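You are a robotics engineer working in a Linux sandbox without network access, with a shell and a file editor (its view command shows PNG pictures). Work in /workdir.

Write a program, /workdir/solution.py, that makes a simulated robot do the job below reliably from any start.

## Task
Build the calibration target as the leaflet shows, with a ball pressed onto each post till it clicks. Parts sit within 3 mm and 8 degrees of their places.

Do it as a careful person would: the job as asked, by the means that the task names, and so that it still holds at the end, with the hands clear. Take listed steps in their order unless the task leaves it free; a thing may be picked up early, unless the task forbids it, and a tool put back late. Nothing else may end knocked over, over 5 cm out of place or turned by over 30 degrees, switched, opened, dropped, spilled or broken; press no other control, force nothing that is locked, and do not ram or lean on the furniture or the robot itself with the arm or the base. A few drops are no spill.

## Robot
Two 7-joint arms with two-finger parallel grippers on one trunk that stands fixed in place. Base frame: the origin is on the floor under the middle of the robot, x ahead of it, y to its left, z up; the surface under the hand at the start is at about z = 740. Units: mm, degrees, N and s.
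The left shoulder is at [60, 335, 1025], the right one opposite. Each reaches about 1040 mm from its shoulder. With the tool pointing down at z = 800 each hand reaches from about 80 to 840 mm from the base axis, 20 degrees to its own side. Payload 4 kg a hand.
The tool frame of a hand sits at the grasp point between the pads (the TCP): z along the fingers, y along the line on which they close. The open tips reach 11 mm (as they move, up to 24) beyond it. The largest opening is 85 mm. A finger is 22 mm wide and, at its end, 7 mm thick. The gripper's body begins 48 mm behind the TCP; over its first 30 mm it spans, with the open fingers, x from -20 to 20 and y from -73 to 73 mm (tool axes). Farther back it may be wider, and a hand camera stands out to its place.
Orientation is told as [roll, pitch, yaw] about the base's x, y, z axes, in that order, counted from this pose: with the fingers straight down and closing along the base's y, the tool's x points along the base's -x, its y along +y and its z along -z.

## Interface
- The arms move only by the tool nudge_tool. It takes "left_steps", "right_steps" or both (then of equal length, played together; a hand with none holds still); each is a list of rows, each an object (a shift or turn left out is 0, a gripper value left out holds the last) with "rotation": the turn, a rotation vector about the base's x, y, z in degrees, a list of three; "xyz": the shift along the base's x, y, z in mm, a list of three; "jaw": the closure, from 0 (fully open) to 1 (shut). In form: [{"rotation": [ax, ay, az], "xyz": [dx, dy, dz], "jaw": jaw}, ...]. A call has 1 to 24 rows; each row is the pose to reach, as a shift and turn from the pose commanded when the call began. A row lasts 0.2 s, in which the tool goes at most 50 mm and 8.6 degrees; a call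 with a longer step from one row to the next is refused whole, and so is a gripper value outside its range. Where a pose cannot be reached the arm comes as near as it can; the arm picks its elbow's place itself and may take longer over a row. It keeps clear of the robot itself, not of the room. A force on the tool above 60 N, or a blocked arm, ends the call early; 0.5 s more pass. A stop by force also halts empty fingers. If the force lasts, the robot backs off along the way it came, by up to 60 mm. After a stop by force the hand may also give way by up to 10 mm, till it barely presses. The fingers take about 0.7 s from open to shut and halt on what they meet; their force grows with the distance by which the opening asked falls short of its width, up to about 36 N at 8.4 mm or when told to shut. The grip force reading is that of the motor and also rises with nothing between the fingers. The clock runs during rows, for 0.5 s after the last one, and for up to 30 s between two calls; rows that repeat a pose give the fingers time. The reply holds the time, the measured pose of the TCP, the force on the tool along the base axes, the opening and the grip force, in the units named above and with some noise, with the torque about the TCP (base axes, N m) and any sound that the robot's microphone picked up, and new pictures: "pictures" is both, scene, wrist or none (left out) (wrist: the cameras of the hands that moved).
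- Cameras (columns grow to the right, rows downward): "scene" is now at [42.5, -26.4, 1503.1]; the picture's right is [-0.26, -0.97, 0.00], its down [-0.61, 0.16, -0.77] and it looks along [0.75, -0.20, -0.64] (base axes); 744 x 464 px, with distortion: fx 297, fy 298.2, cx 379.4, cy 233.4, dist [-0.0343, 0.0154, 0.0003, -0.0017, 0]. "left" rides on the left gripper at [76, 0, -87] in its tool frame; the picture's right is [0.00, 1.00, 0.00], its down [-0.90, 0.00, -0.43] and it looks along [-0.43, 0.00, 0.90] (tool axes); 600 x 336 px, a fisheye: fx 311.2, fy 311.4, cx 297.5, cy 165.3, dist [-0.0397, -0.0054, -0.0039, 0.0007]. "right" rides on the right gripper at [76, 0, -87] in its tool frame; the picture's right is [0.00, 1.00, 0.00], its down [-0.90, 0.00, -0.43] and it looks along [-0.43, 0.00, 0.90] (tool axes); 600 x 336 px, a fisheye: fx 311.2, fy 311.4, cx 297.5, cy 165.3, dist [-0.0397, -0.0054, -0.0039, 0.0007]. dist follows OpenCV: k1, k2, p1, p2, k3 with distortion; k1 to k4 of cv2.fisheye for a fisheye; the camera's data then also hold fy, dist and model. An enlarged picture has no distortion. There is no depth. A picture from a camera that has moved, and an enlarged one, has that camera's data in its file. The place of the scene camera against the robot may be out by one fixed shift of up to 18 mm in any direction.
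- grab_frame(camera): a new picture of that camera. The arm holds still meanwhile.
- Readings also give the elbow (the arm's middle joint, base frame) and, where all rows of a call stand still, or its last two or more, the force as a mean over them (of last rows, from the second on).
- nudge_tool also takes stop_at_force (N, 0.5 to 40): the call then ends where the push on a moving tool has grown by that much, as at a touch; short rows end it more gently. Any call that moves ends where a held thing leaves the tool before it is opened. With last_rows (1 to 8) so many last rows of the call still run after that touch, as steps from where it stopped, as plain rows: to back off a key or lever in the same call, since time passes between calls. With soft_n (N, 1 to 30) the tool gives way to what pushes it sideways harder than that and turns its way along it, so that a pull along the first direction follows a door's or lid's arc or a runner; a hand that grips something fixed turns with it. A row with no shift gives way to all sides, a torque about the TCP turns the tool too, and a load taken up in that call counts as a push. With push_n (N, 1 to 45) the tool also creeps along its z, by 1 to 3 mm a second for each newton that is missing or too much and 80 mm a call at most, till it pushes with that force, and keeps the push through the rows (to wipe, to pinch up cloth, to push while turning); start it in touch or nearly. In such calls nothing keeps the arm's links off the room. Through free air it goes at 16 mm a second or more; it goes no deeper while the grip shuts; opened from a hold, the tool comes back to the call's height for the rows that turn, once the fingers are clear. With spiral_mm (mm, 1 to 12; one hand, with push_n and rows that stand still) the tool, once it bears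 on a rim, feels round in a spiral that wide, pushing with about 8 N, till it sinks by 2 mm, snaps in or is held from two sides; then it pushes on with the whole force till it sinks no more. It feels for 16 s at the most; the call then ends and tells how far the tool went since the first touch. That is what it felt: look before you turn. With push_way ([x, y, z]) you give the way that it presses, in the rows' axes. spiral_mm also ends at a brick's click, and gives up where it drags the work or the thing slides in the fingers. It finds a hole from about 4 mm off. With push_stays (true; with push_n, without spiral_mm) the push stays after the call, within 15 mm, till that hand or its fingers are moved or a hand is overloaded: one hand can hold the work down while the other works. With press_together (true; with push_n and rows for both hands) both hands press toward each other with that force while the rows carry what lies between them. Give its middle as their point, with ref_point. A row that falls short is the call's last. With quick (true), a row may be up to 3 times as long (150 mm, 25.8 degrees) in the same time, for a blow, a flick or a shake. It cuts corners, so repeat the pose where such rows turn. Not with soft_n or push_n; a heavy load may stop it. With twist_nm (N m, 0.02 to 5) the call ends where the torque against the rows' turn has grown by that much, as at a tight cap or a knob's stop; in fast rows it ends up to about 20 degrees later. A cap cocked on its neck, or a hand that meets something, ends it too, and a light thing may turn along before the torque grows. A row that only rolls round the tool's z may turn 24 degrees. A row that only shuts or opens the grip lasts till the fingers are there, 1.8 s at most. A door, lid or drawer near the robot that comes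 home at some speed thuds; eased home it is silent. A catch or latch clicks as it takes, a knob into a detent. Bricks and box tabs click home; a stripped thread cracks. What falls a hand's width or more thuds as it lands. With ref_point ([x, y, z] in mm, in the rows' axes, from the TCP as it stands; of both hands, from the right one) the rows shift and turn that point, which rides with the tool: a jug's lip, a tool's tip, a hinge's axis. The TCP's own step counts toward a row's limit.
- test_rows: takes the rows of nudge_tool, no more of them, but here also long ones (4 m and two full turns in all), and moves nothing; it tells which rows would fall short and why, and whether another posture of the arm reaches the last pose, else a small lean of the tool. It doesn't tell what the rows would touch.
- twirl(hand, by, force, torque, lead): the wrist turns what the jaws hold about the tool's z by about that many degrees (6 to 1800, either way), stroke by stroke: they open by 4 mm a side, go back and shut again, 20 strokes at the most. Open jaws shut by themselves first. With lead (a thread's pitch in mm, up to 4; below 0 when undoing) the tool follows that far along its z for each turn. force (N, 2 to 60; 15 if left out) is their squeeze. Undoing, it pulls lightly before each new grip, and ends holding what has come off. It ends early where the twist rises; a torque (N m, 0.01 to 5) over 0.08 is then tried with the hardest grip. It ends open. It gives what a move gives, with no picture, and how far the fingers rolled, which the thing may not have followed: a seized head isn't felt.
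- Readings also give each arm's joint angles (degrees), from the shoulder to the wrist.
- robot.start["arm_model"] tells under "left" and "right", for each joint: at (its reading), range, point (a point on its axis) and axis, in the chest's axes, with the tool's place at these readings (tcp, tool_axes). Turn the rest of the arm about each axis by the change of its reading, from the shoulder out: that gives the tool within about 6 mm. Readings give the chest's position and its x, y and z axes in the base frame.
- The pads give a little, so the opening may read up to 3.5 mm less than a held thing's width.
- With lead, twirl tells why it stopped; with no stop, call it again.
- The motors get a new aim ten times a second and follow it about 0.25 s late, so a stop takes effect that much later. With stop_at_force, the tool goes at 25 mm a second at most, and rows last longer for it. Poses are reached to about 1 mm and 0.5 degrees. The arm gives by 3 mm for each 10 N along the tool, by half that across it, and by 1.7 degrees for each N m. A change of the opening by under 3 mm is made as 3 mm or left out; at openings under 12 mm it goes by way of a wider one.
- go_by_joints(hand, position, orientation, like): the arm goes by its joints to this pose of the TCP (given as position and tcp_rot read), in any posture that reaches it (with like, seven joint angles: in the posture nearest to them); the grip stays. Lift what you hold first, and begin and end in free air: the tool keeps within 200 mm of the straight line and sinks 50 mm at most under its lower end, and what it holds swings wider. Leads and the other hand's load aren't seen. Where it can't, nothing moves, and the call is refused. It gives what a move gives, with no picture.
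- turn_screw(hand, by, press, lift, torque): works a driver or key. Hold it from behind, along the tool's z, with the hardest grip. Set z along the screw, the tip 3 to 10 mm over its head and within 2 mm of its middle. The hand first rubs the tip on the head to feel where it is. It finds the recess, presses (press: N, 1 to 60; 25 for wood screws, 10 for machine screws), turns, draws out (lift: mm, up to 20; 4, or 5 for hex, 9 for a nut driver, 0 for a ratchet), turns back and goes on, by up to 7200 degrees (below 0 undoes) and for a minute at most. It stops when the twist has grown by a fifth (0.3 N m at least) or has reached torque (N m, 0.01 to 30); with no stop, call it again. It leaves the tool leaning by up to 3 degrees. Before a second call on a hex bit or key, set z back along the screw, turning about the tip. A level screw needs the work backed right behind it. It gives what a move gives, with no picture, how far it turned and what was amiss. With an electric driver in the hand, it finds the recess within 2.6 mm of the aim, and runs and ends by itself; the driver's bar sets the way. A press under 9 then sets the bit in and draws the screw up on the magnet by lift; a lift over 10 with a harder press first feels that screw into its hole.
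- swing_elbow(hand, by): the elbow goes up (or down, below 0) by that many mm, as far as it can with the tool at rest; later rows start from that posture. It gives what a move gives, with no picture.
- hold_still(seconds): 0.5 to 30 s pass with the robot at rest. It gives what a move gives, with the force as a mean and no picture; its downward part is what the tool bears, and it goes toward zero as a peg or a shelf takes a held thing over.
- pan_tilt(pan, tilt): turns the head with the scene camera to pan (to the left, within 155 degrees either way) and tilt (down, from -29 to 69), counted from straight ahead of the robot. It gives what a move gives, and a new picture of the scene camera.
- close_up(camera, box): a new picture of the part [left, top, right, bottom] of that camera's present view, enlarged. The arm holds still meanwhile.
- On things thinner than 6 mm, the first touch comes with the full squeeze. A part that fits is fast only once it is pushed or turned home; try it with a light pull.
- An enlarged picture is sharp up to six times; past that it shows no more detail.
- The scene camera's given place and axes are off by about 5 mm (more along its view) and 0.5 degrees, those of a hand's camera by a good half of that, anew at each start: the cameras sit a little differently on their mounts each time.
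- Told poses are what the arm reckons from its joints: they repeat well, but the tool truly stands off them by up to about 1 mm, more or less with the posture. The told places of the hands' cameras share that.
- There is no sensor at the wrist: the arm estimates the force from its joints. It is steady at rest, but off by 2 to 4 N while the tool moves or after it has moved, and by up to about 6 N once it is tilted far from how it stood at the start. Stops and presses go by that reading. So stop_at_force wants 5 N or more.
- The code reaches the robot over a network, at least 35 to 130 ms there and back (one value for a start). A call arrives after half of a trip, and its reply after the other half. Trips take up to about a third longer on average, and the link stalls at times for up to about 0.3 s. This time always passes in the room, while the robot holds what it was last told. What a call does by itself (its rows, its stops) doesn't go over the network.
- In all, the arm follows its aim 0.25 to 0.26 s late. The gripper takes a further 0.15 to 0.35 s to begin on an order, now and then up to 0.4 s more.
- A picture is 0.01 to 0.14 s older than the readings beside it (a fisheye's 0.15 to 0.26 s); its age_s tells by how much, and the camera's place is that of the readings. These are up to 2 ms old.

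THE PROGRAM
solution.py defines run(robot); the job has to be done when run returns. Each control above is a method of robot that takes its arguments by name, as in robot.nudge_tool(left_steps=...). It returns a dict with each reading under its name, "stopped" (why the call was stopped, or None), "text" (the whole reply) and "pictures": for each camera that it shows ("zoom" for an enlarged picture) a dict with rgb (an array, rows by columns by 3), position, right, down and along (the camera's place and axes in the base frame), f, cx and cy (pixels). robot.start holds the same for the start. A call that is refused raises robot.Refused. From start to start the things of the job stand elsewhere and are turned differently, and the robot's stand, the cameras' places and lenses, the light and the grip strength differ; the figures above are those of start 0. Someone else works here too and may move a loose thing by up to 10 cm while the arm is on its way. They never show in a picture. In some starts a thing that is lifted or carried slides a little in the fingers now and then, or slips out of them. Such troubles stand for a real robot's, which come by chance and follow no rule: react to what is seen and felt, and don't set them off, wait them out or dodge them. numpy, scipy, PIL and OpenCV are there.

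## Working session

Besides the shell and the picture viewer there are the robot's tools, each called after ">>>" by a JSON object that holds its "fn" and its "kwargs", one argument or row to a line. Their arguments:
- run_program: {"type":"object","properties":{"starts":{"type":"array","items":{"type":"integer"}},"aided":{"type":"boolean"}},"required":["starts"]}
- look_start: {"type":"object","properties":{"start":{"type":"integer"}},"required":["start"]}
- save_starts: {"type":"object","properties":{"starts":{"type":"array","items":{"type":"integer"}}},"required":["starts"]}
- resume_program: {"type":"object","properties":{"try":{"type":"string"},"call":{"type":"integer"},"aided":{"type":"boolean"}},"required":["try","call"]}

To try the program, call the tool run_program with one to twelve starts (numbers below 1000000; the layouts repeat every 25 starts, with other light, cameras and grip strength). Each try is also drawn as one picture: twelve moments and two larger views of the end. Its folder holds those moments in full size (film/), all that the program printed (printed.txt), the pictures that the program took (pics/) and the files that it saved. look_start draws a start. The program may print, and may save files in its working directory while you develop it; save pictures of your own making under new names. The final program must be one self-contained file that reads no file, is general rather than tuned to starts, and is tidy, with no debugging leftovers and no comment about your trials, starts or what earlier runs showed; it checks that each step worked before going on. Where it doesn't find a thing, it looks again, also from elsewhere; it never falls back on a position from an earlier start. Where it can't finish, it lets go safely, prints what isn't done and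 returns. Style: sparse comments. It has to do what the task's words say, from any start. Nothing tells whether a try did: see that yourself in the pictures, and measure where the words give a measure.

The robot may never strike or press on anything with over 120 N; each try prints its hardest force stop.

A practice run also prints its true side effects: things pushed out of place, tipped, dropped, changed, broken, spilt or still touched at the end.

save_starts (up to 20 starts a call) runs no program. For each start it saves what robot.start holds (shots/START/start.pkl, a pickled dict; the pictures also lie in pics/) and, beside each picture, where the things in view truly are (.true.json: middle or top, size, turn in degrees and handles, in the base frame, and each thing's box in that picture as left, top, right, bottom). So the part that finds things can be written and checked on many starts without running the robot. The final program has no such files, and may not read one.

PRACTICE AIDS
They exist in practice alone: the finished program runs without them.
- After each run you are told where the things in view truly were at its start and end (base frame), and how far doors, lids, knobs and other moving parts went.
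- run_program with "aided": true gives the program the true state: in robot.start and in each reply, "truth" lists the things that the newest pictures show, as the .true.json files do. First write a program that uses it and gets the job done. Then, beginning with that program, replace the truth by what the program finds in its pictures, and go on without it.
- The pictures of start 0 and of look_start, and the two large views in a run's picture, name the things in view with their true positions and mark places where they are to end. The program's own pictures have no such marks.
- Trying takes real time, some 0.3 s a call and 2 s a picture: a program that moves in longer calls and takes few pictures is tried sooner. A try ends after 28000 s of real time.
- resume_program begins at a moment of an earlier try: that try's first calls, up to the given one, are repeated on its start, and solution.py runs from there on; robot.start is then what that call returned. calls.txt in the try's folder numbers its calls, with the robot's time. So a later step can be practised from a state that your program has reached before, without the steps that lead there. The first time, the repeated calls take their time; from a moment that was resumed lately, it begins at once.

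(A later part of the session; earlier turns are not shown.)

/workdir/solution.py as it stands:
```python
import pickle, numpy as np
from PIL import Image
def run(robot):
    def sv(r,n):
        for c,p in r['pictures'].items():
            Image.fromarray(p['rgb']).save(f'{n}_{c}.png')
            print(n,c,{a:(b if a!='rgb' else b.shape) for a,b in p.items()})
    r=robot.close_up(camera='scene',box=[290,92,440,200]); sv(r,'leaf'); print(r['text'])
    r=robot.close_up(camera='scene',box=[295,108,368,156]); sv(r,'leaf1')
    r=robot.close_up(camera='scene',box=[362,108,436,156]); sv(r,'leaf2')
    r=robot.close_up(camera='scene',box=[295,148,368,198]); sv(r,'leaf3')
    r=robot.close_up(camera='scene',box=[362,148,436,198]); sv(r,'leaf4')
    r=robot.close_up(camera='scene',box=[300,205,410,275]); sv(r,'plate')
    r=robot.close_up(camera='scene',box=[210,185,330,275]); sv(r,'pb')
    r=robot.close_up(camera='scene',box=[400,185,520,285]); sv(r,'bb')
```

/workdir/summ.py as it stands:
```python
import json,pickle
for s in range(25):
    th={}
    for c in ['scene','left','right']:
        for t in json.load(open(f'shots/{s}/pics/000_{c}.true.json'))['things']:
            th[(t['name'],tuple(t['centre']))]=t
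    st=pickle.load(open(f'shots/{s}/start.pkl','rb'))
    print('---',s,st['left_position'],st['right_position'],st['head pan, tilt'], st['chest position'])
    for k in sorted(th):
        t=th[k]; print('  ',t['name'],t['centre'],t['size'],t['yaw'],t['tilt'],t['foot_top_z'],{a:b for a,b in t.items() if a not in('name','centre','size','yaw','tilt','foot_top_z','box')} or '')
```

View /workdir/pics/all0.png

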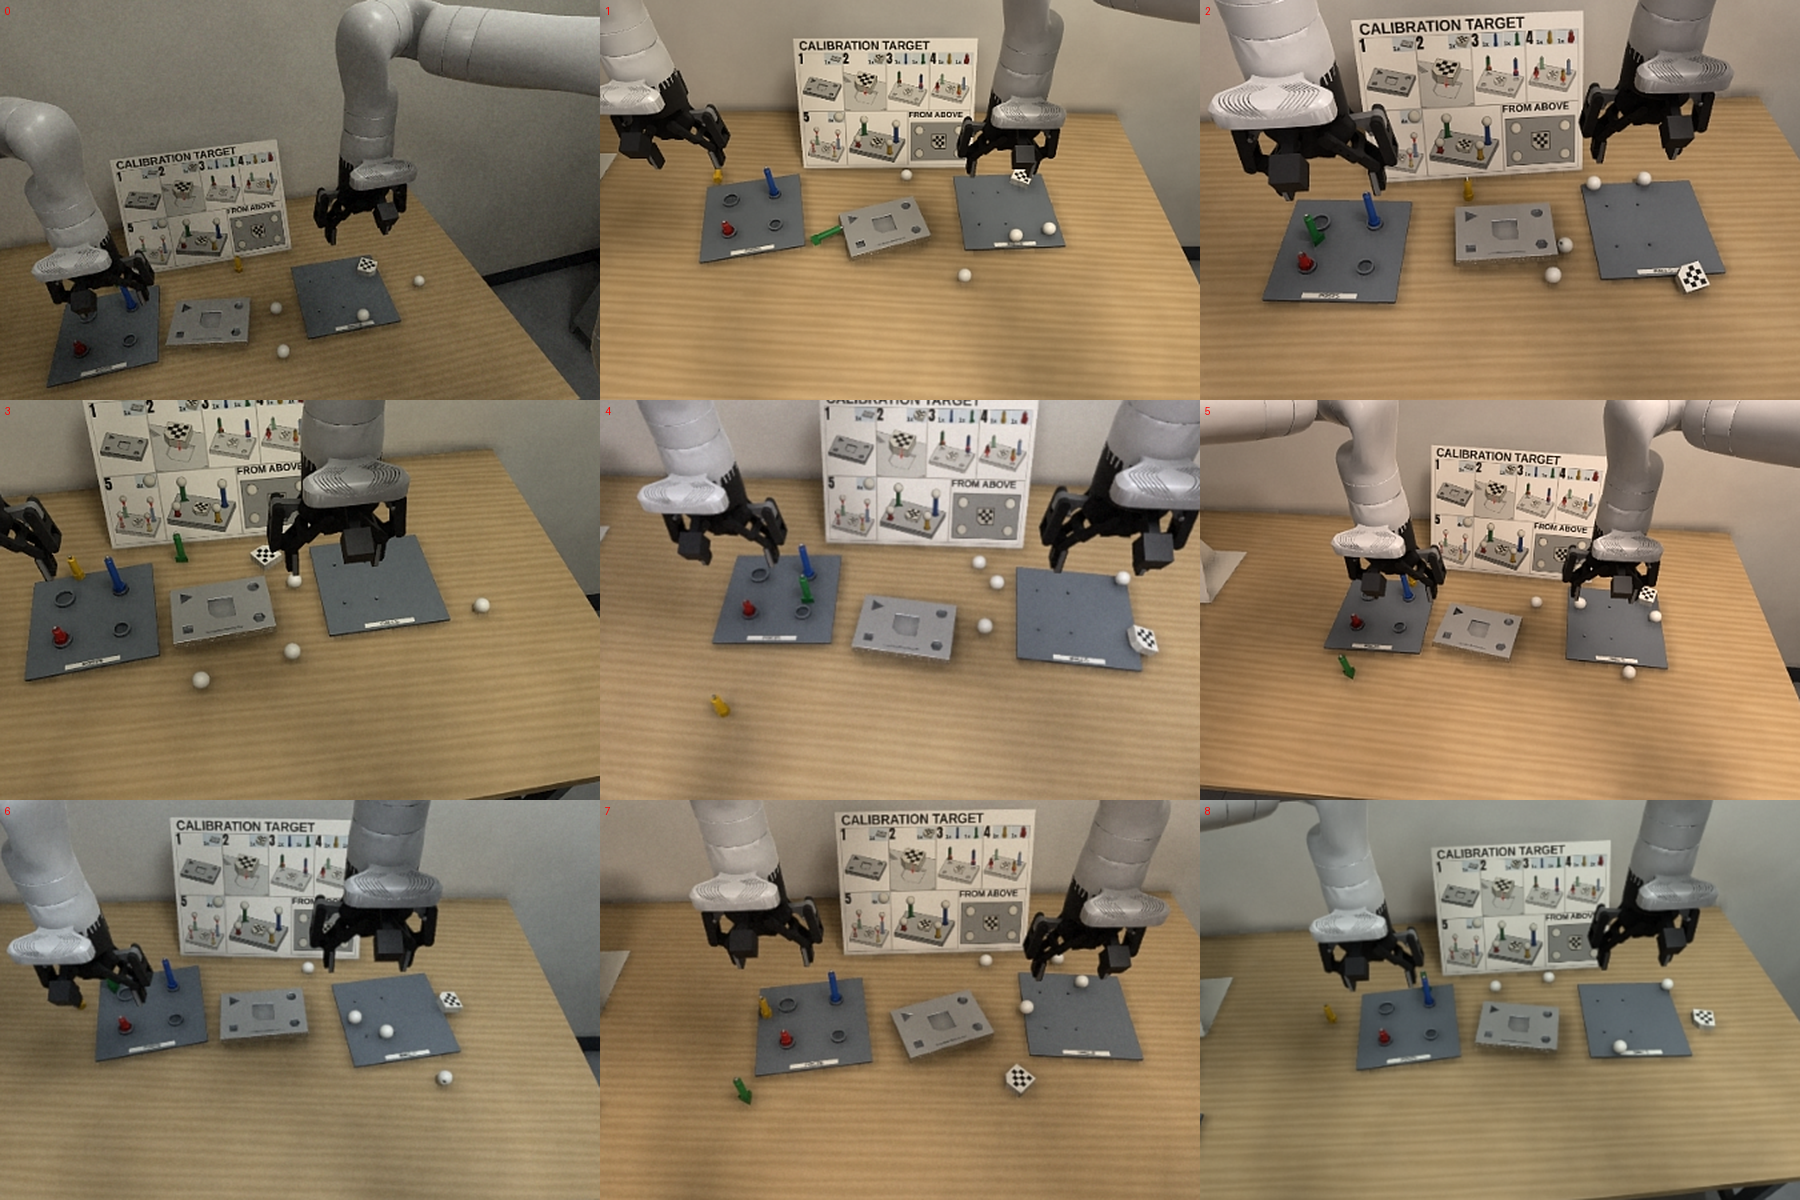

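View /workdir/pics/all1.png

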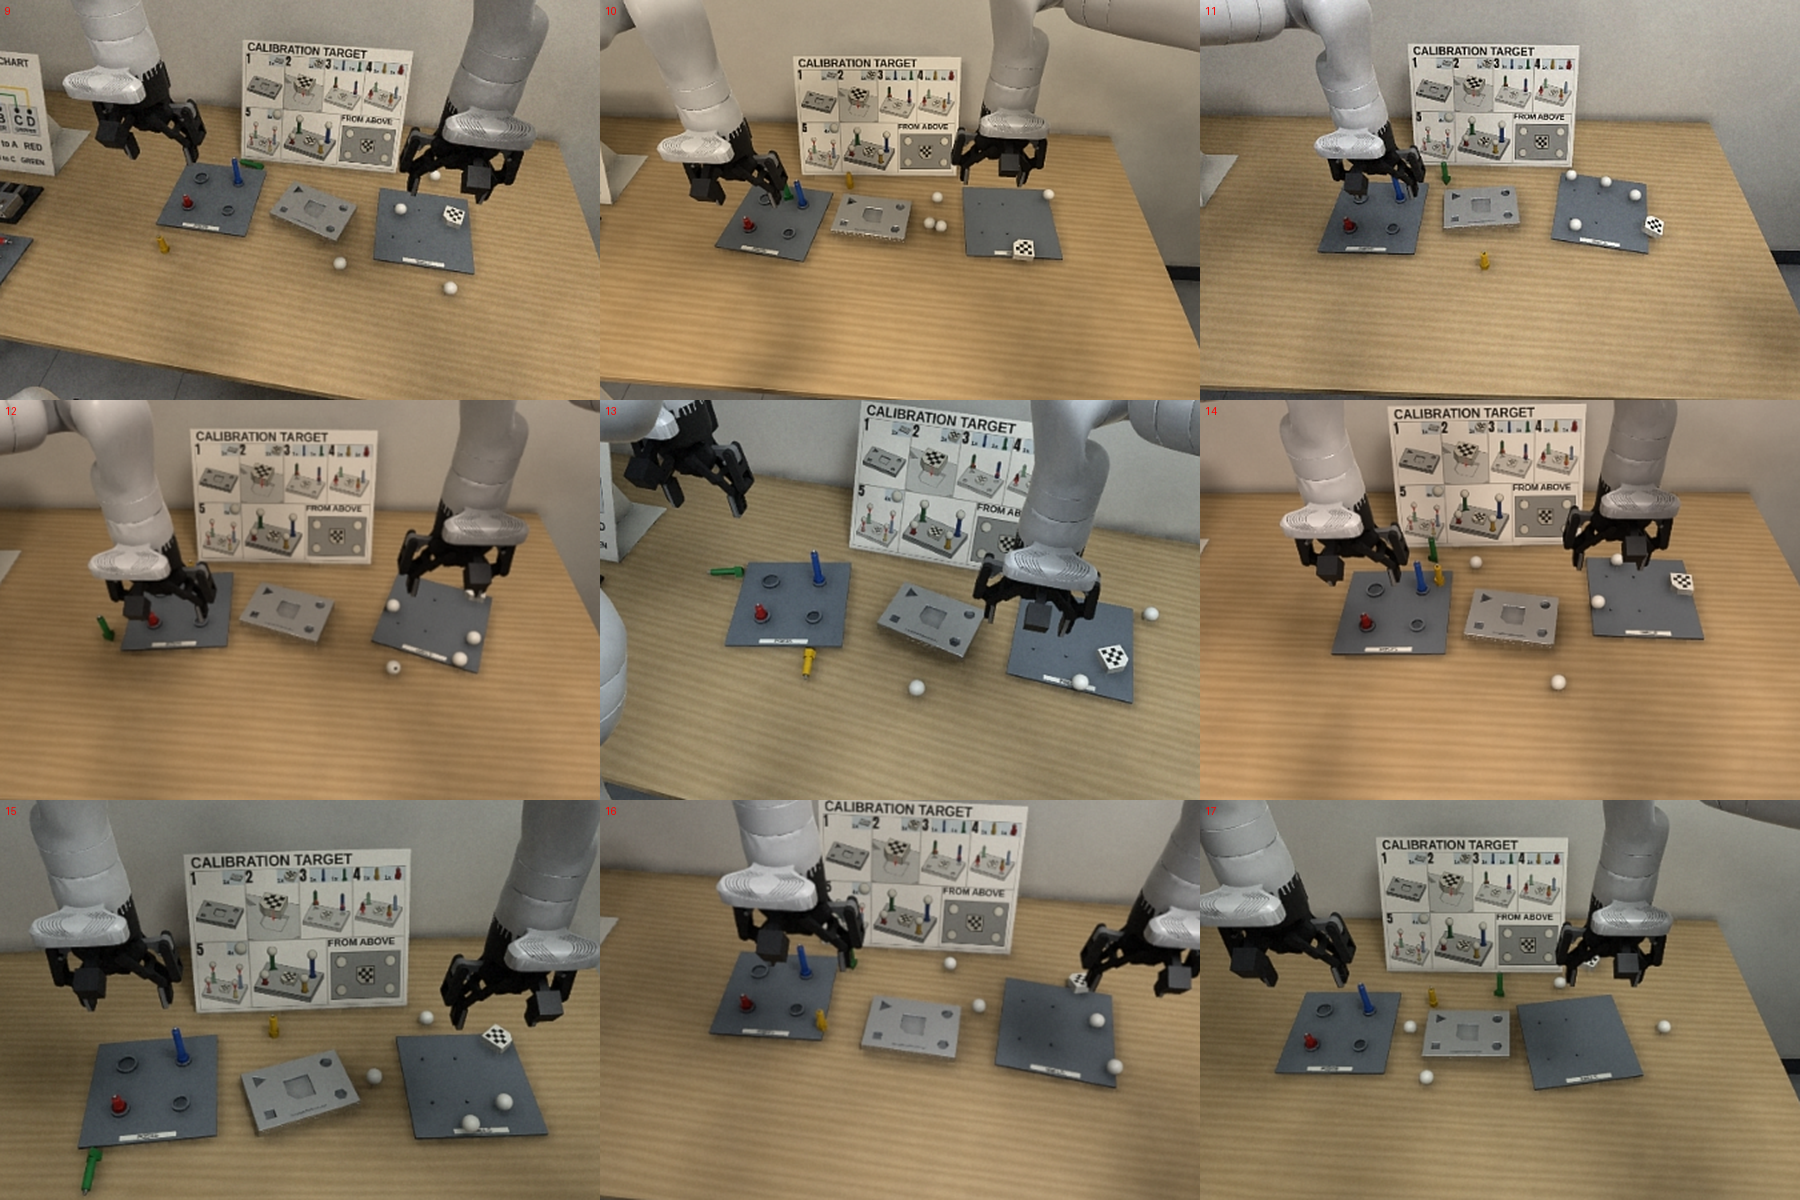

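View /workdir/pics/all2.png

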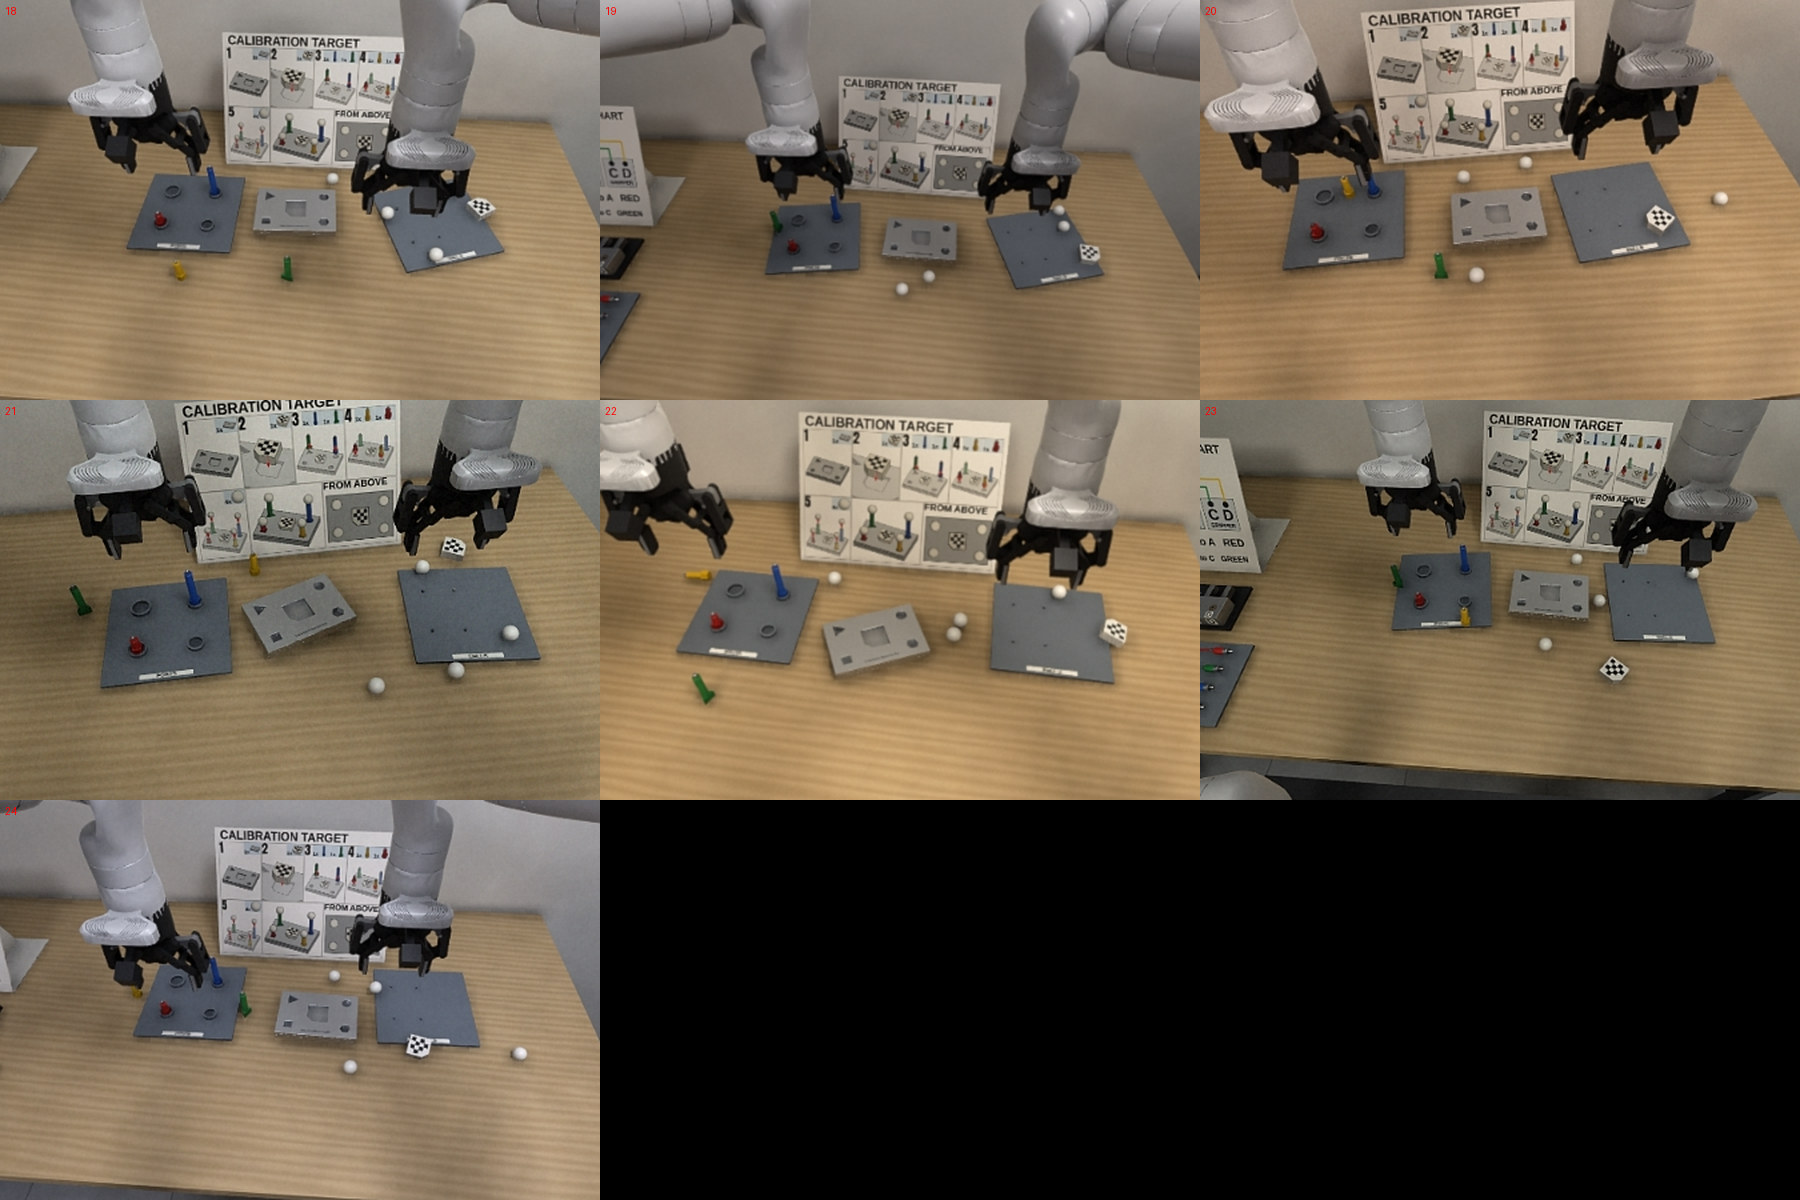

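```bash
mkdir -p /workdir/src && cd /workdir
cat > src/x0.py <<'E'
import pickle, numpy as np, cv2
from scipy.spatial.transform import Rotation as Rot
DOWN=np.diag([-1.,1,-1])
def rpy(r,p,y): return Rot.from_euler('xyz',[r,p,y],degrees=True).as_matrix()@DOWN
class X:
    def __init__(s,robot):
        s.r=robot; s.last=dict(robot.start); s.n=0; s.store={}
    def call(s,name,**k):
        r=getattr(s.r,name)(**k); s.last.update(r); return r
    def pose(s,h): return np.array(s.last[h+'_position']),rpy(*s.last[h+'_tcp_rot'])
    def move(s,h,p,R=None,jaw=None,v=45,w=8,hold=0,**k):
        p0,R0=s.pose(h); R=R0 if R is None else R
        d=np.array(p,float)-p0; rv=Rot.from_matrix(R@R0.T).as_rotvec(degrees=True)
        n=max(1,int(np.ceil(max(np.linalg.norm(d)/v,np.linalg.norm(rv)/w))))
        for a in range(0,n,24):
            rows=[]
            for i in range(a,min(n,a+24)):
                f=(i+1-a)/n
                row={'xyz':(d*f).tolist(),'rotation':(rv*f).tolist()}
                if jaw is not None: row['jaw']=jaw
                rows.append(row)
            if a+24>=n: rows+= [rows[-1]]*min(hold,24-len(rows))
            r=s.call('nudge_tool',**{h+'_steps':rows},**k)
            if r['stopped']: print('STOP',r['stopped']); break
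        return r
    def jaw(s,h,j): return s.call('nudge_tool',**{h+'_steps':[{'jaw':j}]})
    def keep(s,name,pic,h=None):
        d=dict(pic); d['tcp']={k:s.pose(k) for k in('left','right')}; d['truth']=s.last.get('truth'); d['w']={k:s.last[k+'_gripper_width'] for k in('left','right')}
        s.store[name]=d; cv2.imwrite(name+'.png',pic['rgb'][...,::-1]); pickle.dump(d,open(name+'.pkl','wb')); return d
    def grab(s,c,name):
        r=s.call('grab_frame',camera=c); s.base=getattr(s,'base',{}); s.base[c]=r['pictures'][c]; return s.keep(name,r['pictures'][c])
    def zoom(s,c,name,P,rad):
        u=proj(s.base[c],np.array([P],float))[0]; b=s.base[c]; z=np.linalg.norm(np.array(P)-b['position']); r=rad/z*b['f']
        a=b['rgb'].shape[1]/b['rgb'].shape[0]
        rr=s.call('close_up',camera=c,box=[float(u[0]-r*a),float(u[1]-r),float(u[0]+r*a),float(u[1]+r)]); print(name,rr['text'])
        return s.keep(name,rr['pictures']['zoom'])
def proj(c,P):
    q=(P-c['position'])@np.array([c['right'],c['down'],c['along']]).T
    x=q[:,:2]/q[:,2:]; r=np.linalg.norm(x,axis=1,keepdims=True)+1e-12
    if c.get('model')=='fisheye':
        k=c['dist']; t=np.arctan(r); x=x/r*t*(1+k[0]*t**2+k[1]*t**4+k[2]*t**6+k[3]*t**8)
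    elif c.get('model')=='radial':
        k=c['dist']; x=x*(1+k[0]*r**2+k[1]*r**4)
    return x*[c['f'],c.get('fy',c['f'])]+[c['cx'],c['cy']]
E
cat > src/e1.py <<'E'
def run(robot):
    x=X(robot)
    print(robot.start.get('truth'))
    r=x.move('right',[450,-330,1050]); print(r['text'])
    r=x.move('left',[617,55,900],rpy(0,0,0)); print(r['text'])
    x.grab('left','plate'); x.zoom('left','plate_z',[617,55,762],70)
    r=x.call('close_up',camera='left',box=[0,0,600,336]); x.keep('full',r['pictures']['zoom']); print(r['text'],{k:v for k,v in r['pictures']['zoom'].items() if k!='rgb'})
    r=x.call('close_up',camera='left',box=[250,100,350,200]); x.keep('sq',r['pictures']['zoom']); print(r['text'],{k:(v if k!='rgb' else v.shape) for k,v in r['pictures']['zoom'].items() })
    x.grab('scene','s1'); x.zoom('scene','hand1',[590,55,980],130)
    r=x.move('left',[617,55,900],rpy(0,0,90)); print(r['text'])
    x.grab('scene','s2'); x.zoom('scene','hand2',[617,30,980],130)
    x.grab('left','plate2'); x.zoom('left','plate2_z',[617,55,762],100)
    r=x.move('left',[600,393,850],rpy(0,0,0)); print(r['text'])
    x.grab('left','red'); x.zoom('left','red_z',[600,393,770],30)
    r=x.move('left',[600,174,850],rpy(0,0,0))
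    x.grab('left','green'); x.zoom('left','green_z',[593,174,754],35)
    r=x.move('left',[650,315,900],rpy(0,0,0))
    x.grab('left','blue'); x.zoom('left','blue_z',[714,315,794],50)
    r=x.move('left',[740,472,850],rpy(0,0,0))
    x.grab('left','yellow'); x.zoom('left','yellow_z',[787,472,748],25)
    r=x.move('right',[494,-112,800],rpy(0,0,0))
    x.grab('right','ball'); x.zoom('right','ball_z',[494,-112,753],22)
    r=x.move('right',[750,-273,830],rpy(0,0,0))
    x.grab('right','tile'); x.zoom('right','tile_z',[767,-273,758],36)
    print(x.last['truth'])
E
cat src/x0.py src/e1.py > solution.py
```

```text
(no output)
```

>>> {"fn": "run_program", "kwargs": {
  "starts": [1],
  "aided": true
}}

```text
start 1: the program crashed; ended at 8 s after 13 calls; force stops 0; side effects: none; picture: runs/005_start1/film.png
truly, at the start (base frame, mm): socket plate middle [617.0, 55.0, 751.0], turned -72.0 degrees; red post middle [600.0, 393.0, 770.0], turned -78.0 degrees; yellow post middle [787.0, 472.0, 748.0], turned 104.0 degrees; green post middle [593.0, 174.0, 754.0], turned -153.0 degrees; blue post middle [714.0, 315.0, 794.0], turned -78.0 degrees; chequered tile middle [767.0, -273.0, 758.0], turned 152.0 degrees; white gauge ball middle [494.0, -112.0, 753.0], turned 152.0 degrees; white gauge ball middle [778.0, 6.0, 753.0], turned 5.0 degrees; white gauge ball middle [608.0, -306.0, 762.0], turned -159.0 degrees; white gauge ball middle [589.0, -230.0, 762.0], turned 113.0 degrees; ball board middle [676.0, -224.0, 747.0], turned -87.0 degrees; post board middle [654.0, 354.0, 748.0], turned -78.0 degrees
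truly, at the end (base frame, mm): socket plate middle [617.0, 55.0, 751.0], turned -72.0 degrees; red post middle [600.0, 393.0, 770.0], turned -78.0 degrees; yellow post middle [787.0, 472.0, 748.0], turned 104.0 degrees; green post middle [593.0, 174.0, 754.0], turned -153.0 degrees; blue post middle [714.0, 315.0, 794.0], turned -78.0 degrees; chequered tile middle [767.0, -273.0, 758.0], turned 152.0 degrees; white gauge ball middle [494.0, -112.0, 753.0], turned 152.0 degrees; white gauge ball middle [778.0, 6.0, 753.0], turned 5.0 degrees; white gauge ball middle [608.0, -306.0, 762.0], turned -159.0 degrees; white gauge ball middle [589.0, -230.0, 762.0], turned 113.0 degrees; calibration leaflet middle [908.0, 55.0, 873.0], turned -89.0 degrees; ball board middle [676.0, -224.0, 747.0], turned -87.0 degrees; post board middle [654.0, 354.0, 748.0], turned -78.0 degrees
, 50.8]
plate_z 1.51 times; it has an f, cx and cy of its own
0.45 times; it has an f, cx and cy of its own {'position': array([539.4,  54. , 986.7]), 'right': array([-9.0e-04,  1.0e+00,  3.3e-03]), 'down': array([ 9.024e-01, -6.000e-04,  4.310e-01]), 'along': array([ 0.431 ,  0.0034, -0.9024]), 'f': 139.9, 'cx': 299.8, 'cy': 299.8, 'age_s': 0.222}
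5.85 times; it has an f, cx and cy of its own {'position': array([539.9,  54. , 987.1]), 'right': array([-0.0014,  1.    ,  0.0027]), 'down': array([9.020e-01, 2.000e-04, 4.317e-01]), 'along': array([ 0.4317,  0.003 , -0.902 ]), 'f': 1819.8, 'cx': 284.4, 'cy': 392.9, 'age_s': 0.211, 'rgb': (600, 600, 3)}
hand1 4.11 times; it has an f, cx and cy of its own
time: 7.4
left_position: [617.3, 54.6, 900.4]
left_tcp_rot: [-0.1, -0.1, 90.0]
left_wrist_force: [1.7, -0.4, 0.1]
left_wrist_torque: [0.18, 0.25, -0.11]
left_gripper_width: 85.3
left_gripper_force: 0.1
left_joint angles: [10.9, 55.0, -39.9, 55.9, 32.6, 78.5, 46.2]
left_elbow: [398.0, 272.0, 1268.9]
right_position: [449.6, -329.9, 1050.2]
right_tcp_rot: [0.0, 0.0, 0.1]
right_wrist_force: [-0.9, -0.2, 0.5]
right_wrist_torque: [0.07, -0.19, 0.0]
right_gripper_width: 85.3
right_gripper_force: 0.0
right_joint angles: [-31.1, 15.6, -40.3, 91.6, 10.3, 76.6, 169.6]
right_elbow: [150.0, -392.0, 1431.0]
left joints allow a turn about the tool's z of: [140.0, -250.0]
chest position: [0.0, -0.1, 1025.0]
chest axes: [[1.0, 0.0, 0.0], [0.0, 1.0, 0.0], [0.0, 0.0, 1.0]]
head pan, tilt: [-0.2, 50.8]
hand2 4.21 times; it has an f, cx and cy of its own
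Traceback (most recent call last):
  File "solution.py", line 56, in run
    x.grab('left','plate2'); x.zoom('left','plate2_z',[617,55,762],100)
                             ~~~~~~^^^^^^^^^^^^^^^^^^^^^^^^^^^^^^^^^^^^
  File "solution.py", line 35, in zoom
    rr=s.call('close_up',camera=c,box=[float(u[0]-r*a),float(u[1]-r),float(u[0]+r*a),float(u[1]+r)]); print(name,rr['text'])
  File "solution.py", line 9, in call
    r=getattr(s.r,name)(**k); s.last.update(r); return r
Refused: -0.8173212810883683 is not a number from 0 to 336
```

```bash
cd /workdir; cat > mont.py <<'E'
import sys
from PIL import Image, ImageDraw
out=sys.argv[1]; cols=int(sys.argv[2]); fs=sys.argv[3:]
ims=[Image.open(f).convert('RGB') for f in fs]
w=max(i.width for i in ims); h=max(i.height for i in ims)
rows=(len(ims)+cols-1)//cols
W=Image.new('RGB',(w*cols,h*rows))
for k,(m,f) in enumerate(zip(ims,fs)):
    ImageDraw.Draw(m).text((3,3),f.split('/')[-1],fill='red'); W.paste(m,((k%cols)*w,(k//cols)*h))
if W.width>1800: W=W.resize((1800,int(W.height*1800/W.width)),Image.LANCZOS)
W.save(out)
E
cd runs/005_start1; python3 ../../mont.py ../../pics/m.png 3 plate.png plate_z.png full.png sq.png hand1.png hand2.png; head -c 1500 printed.txt
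```

```text
[{'name': 'socket plate', 'centre': [617.0, 55.0, 751.0], 'size': [176.0, 120.0, 22.0], 'yaw': -72.0, 'tilt': 0, 'foot_top_z': [740.0, 762.0]}, {'name': 'red post', 'centre': [600.0, 393.0, 770.0], 'size': [16.0, 16.0, 42.0], 'yaw': -78.0, 'tilt': 0, 'foot_top_z': [749.0, 791.0]}, {'name': 'yellow post', 'centre': [787.0, 472.0, 748.0], 'size': [21.0, 18.0, 58.0], 'yaw': 104.0, 'tilt': 94, 'foot_top_z': [737.0, 759.0]}, {'name': 'green post', 'centre': [593.0, 174.0, 754.0], 'size': [21.0, 24.0, 74.0], 'yaw': -153.0, 'tilt': 75, 'foot_top_z': [730.0, 779.0]}, {'name': 'blue post', 'centre': [714.0, 315.0, 794.0], 'size': [20.0, 20.0, 90.0], 'yaw': -78.0, 'tilt': 0, 'foot_top_z': [749.0, 839.0]}, {'name': 'chequered tile', 'centre': [767.0, -273.0, 758.0], 'size': [44.0, 44.0, 18.0], 'yaw': 152.0, 'tilt': 0, 'foot_top_z': [749.0, 767.0]}, {'name': 'white gauge ball', 'centre': [494.0, -112.0, 753.0], 'size': [28.0, 28.0, 26.0], 'yaw': 152.0, 'tilt': 0, 'foot_top_z': [740.0, 766.0]}, {'name': 'white gauge ball', 'centre': [778.0, 6.0, 753.0], 'size': [28.0, 28.0, 26.0], 'yaw': 5.0, 'tilt': 0, 'foot_top_z': [740.0, 766.0]}, {'name': 'white gauge ball', 'centre': [608.0, -306.0, 762.0], 'size': [28.0, 28.0, 26.0], 'yaw': -159.0, 'tilt': 0, 'foot_top_z': [749.0, 775.0]}, {'name': 'white gauge ball', 'centre': [589.0, -230.0, 762.0], 'size': [28.0, 28.0, 26.0], 'yaw': 113.0, 'tilt': 0, 'foot_top_z': [749.0, 775.0]}, {'name': 'ball board', 'centre': [676.0, -224.0, 747.0], 'size': [
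```

View /workdir/pics/m.png

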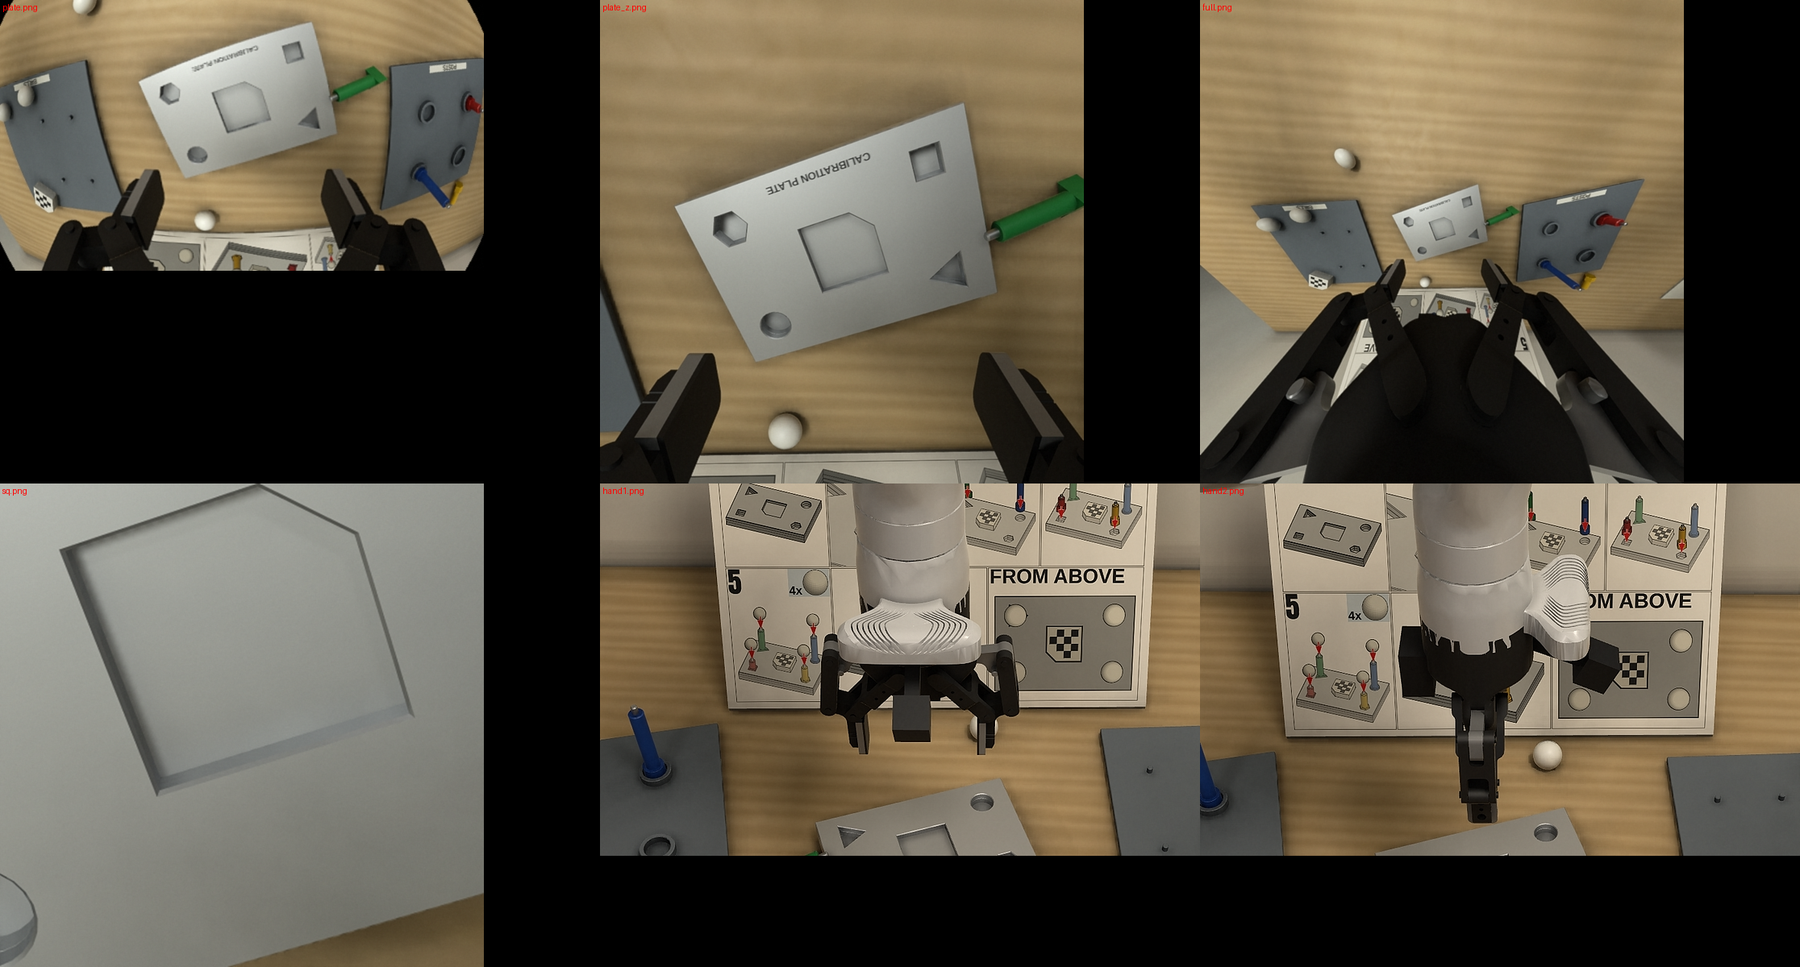

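```bash
cd /workdir; python3 - <<'E'
s=open('src/x0.py').read()
a=s.index("        a=b['rgb']"); b=s.index("; print(name,rr")
s=s[:a]+"""        H,W=b['rgb'].shape[:2]; a=W/H if c=='scene' else 1
        rr=s.call('close_up',camera=c,box=[float(np.clip(v,0,m)) for v,m in zip([u[0]-r*a,u[1]-r,u[0]+r*a,u[1]+r],[W,H,W,H])])"""+s[b:]
open('src/x0.py','w').write(s)
E
cat > src/e1.py <<'E'
def run(robot):
    x=X(robot)
    r=x.move('right',[450,-330,1050])
    r=x.move('left',[617,55,880],rpy(0,0,18),hold=3)
    x.grab('left','plate'); x.zoom('left','plate_z',[617,55,762],100)
    for n,(a,b) in {'tri':(38,62),'rnd':(38,-62),'sq':(-38,62),'hex':(-38,-62),'pocket':(0,0)}.items():
        t=np.radians(18); P=[617+a*np.cos(t)-b*np.sin(t),55+a*np.sin(t)+b*np.cos(t),762]
        x.zoom('left','s_'+n,P,36 if n=='pocket' else 22)
    r=x.move('left',[617,55,860],rpy(0,0,108),hold=3)
    x.grab('left','plate2'); x.zoom('left','plate2_z',[617,55,762],100)
    for n,(a,b) in {'tri':(38,62),'rnd':(38,-62),'sq':(-38,62),'hex':(-38,-62),'pocket':(0,0)}.items():
        t=np.radians(18); P=[617+a*np.cos(t)-b*np.sin(t),55+a*np.sin(t)+b*np.cos(t),762]
        x.zoom('left','t_'+n,P,36 if n=='pocket' else 22)
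    r=x.move('left',[617,55,900],rpy(0,0,0))
    r=x.move('left',[600,393,900],rpy(0,0,0))
    r=x.move('left',[600,393,840],rpy(0,0,0),hold=3)
    x.grab('left','red'); x.zoom('left','red_z',[600,393,770],25)
    r=x.move('left',[600,174,840],rpy(0,0,0),hold=3)
    x.grab('left','green'); x.zoom('left','green_z',[593,174,754],45)
    r=x.move('left',[600,174,900],rpy(0,0,0))
    r=x.move('left',[670,315,880],rpy(0,0,0),hold=3)
    x.grab('left','blue'); x.zoom('left','blue_z',[714,315,794],45)
    r=x.move('left',[740,472,880],rpy(0,0,0))
    r=x.move('left',[760,472,820],rpy(0,0,0),hold=3)
    x.grab('left','yellow'); x.zoom('left','yellow_z',[787,472,748],35)
    r=x.move('right',[494,-112,800],rpy(0,0,0),hold=3)
    x.grab('right','ball'); x.zoom('right','ball_z',[494,-112,753],22)
    r=x.move('right',[494,-112,900],rpy(0,0,0))
    r=x.move('right',[750,-273,830],rpy(0,0,0),hold=3)
    x.grab('right','tile'); x.zoom('right','tile_z',[767,-273,758],36)
    x.move('right',[750,-273,950]); x.move('left',[760,472,950])
    x.move('left',[480,150,1000],rpy(0,0,0))
    x.move('right',[480,-300,1000],rpy(0,0,90))
    r=x.move('right',[480,-150,1000],rpy(0,-65,90),hold=3); print(r['text'])
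    x.grab('right','hand'); x.zoom('right','hand_z',[480,150,1080],150)
    x.move('left',[480,150,1000],rpy(0,0,0),jaw=0.7,hold=5)
    x.move('left',[480,150,1000],rpy(0,0,90),hold=3)
    x.grab('right','handb'); x.zoom('right','handb_z',[480,150,1080],150)
    x.jaw('left',0)
    x.grab('right','handc'); x.zoom('right','handc_z',[480,150,1080],150)
E
cat src/x0.py src/e1.py > solution.py
```

```text
(no output)
```

>>> {"fn": "run_program", "kwargs": {
  "starts": [1]
}}

```text
start 1: the program ran to its end; ended at 50 s after 54 calls; force stops 0; side effects: none; picture: runs/006_start1/film.png
truly, at the start (base frame, mm): socket plate middle [617.0, 55.0, 751.0], turned -72.0 degrees; red post middle [600.0, 393.0, 770.0], turned -78.0 degrees; yellow post middle [787.0, 472.0, 748.0], turned 104.0 degrees; green post middle [593.0, 174.0, 754.0], turned -153.0 degrees; blue post middle [714.0, 315.0, 794.0], turned -78.0 degrees; chequered tile middle [767.0, -273.0, 758.0], turned 152.0 degrees; white gauge ball middle [494.0, -112.0, 753.0], turned 152.0 degrees; white gauge ball middle [778.0, 6.0, 753.0], turned 5.0 degrees; white gauge ball middle [608.0, -306.0, 762.0], turned -159.0 degrees; white gauge ball middle [589.0, -230.0, 762.0], turned 113.0 degrees; ball board middle [676.0, -224.0, 747.0], turned -87.0 degrees; post board middle [654.0, 354.0, 748.0], turned -78.0 degrees
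truly, at the end (base frame, mm): socket plate middle [617.0, 55.0, 751.0], turned -72.0 degrees; red post middle [600.0, 393.0, 770.0], turned -78.0 degrees; yellow post middle [787.0, 472.0, 748.0], turned 104.0 degrees; green post middle [593.0, 174.0, 754.0], turned -153.0 degrees; blue post middle [714.0, 315.0, 794.0], turned -78.0 degrees; chequered tile middle [767.0, -273.0, 758.0], turned 152.0 degrees; white gauge ball middle [494.0, -112.0, 753.0], turned 152.0 degrees; white gauge ball middle [778.0, 6.0, 753.0], turned 5.0 degrees; white gauge ball middle [608.0, -306.0, 762.0], turned -159.0 degrees; white gauge ball middle [589.0, -230.0, 762.0], turned 113.0 degrees; ball board middle [676.0, -224.0, 747.0], turned -87.0 degrees; post board middle [654.0, 354.0, 748.0], turned -78.0 degrees
plate_z 1.70 times; it has an f, cx and cy of its own
s_tri 7.19 times; it has an f, cx and cy of its own
s_rnd 7.19 times; it has an f, cx and cy of its own
s_sq 7.19 times; it has an f, cx and cy of its own
s_hex 7.19 times; it has an f, cx and cy of its own
s_pocket 5.69 times; it has an f, cx and cy of its own
plate2_z 1.53 times; it has an f, cx and cy of its own
t_tri 7.19 times; it has an f, cx and cy of its own
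t_rnd 6.54 times; it has an f, cx and cy of its own
t_sq 7.19 times; it has an f, cx and cy of its own
t_hex 6.56 times; it has an f, cx and cy of its own
t_pocket 5.21 times; it has an f, cx and cy of its own
red_z 6.68 times; it has an f, cx and cy of its own
green_z 3.80 times; it has an f, cx and cy of its own
blue_z 4.20 times; it has an f, cx and cy of its own
yellow_z 5.74 times; it has an f, cx and cy of its own
ball_z 6.57 times; it has an f, cx and cy of its own
tile_z 4.67 times; it has an f, cx and cy of its own
time: 43.1
left_position: [479.7, 149.7, 1000.0]
left_tcp_rot: [0.4, 0.2, 0.1]
left_wrist_force: [1.2, 1.3, 0.3]
left_wrist_torque: [-0.16, 0.23, -0.11]
left_gripper_width: 85.3
left_gripper_force: 0.0
left_joint angles: [-16.7, 59.1, -99.4, 85.1, 59.3, 101.0, 106.0]
left_elbow: [399.0, 444.9, 1245.9]
right_position: [555.6, -229.4, 985.4]
right_tcp_rot: [7.2, -26.9, 59.8]
right_wrist_force: [1.1, -0.7, -0.1]
right_wrist_torque: [0.18, -0.12, -0.03]
right_gripper_width: 85.3
right_gripper_force: 0.0
right_joint angles: [-25.0, 94.0, -144.8, 90.9, 88.1, 117.6, 175.5]
right_elbow: [434.1, -523.1, 998.8]
right hand out of reach, approached as far as the arm can: row 5 (row 5: joint 6, 7 at its end (1 is at the shoulder); short by 16.0 mm and 7.0 degrees)
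right joints allow a turn about the tool's z of: [360.0, 0.0]
chest position: [0.0, -0.1, 1025.0]
chest axes: [[1.0, -0.0001, 0.0], [0.0001, 1.0, 0.0], [0.0, 0.0, 1.0]]
head pan, tilt: [-0.2, 50.8]
hand_z 1.37 times; it has an f, cx and cy of its own
handb_z 1.37 times; it has an f, cx and cy of its own
handc_z 1.37 times; it has an f, cx and cy of its own
```

```bash
cd /workdir; cd runs/006_start1;  python3 ../../mont.py ../../pics/m.png 3 red_z.png green_z.png blue_z.png yellow_z.png ball_z.png tile_z.png; python3 ../../mont.py ../../pics/m2.png 3 hand_z.png handb_z.png handc_z.png;  python3 ../../mont.py ../../pics/m3.png 4 s_tri.png s_rnd.png s_sq.png s_hex.png t_tri.png t_rnd.png t_sq.png t_hex.png
```

```text
(no output)
```

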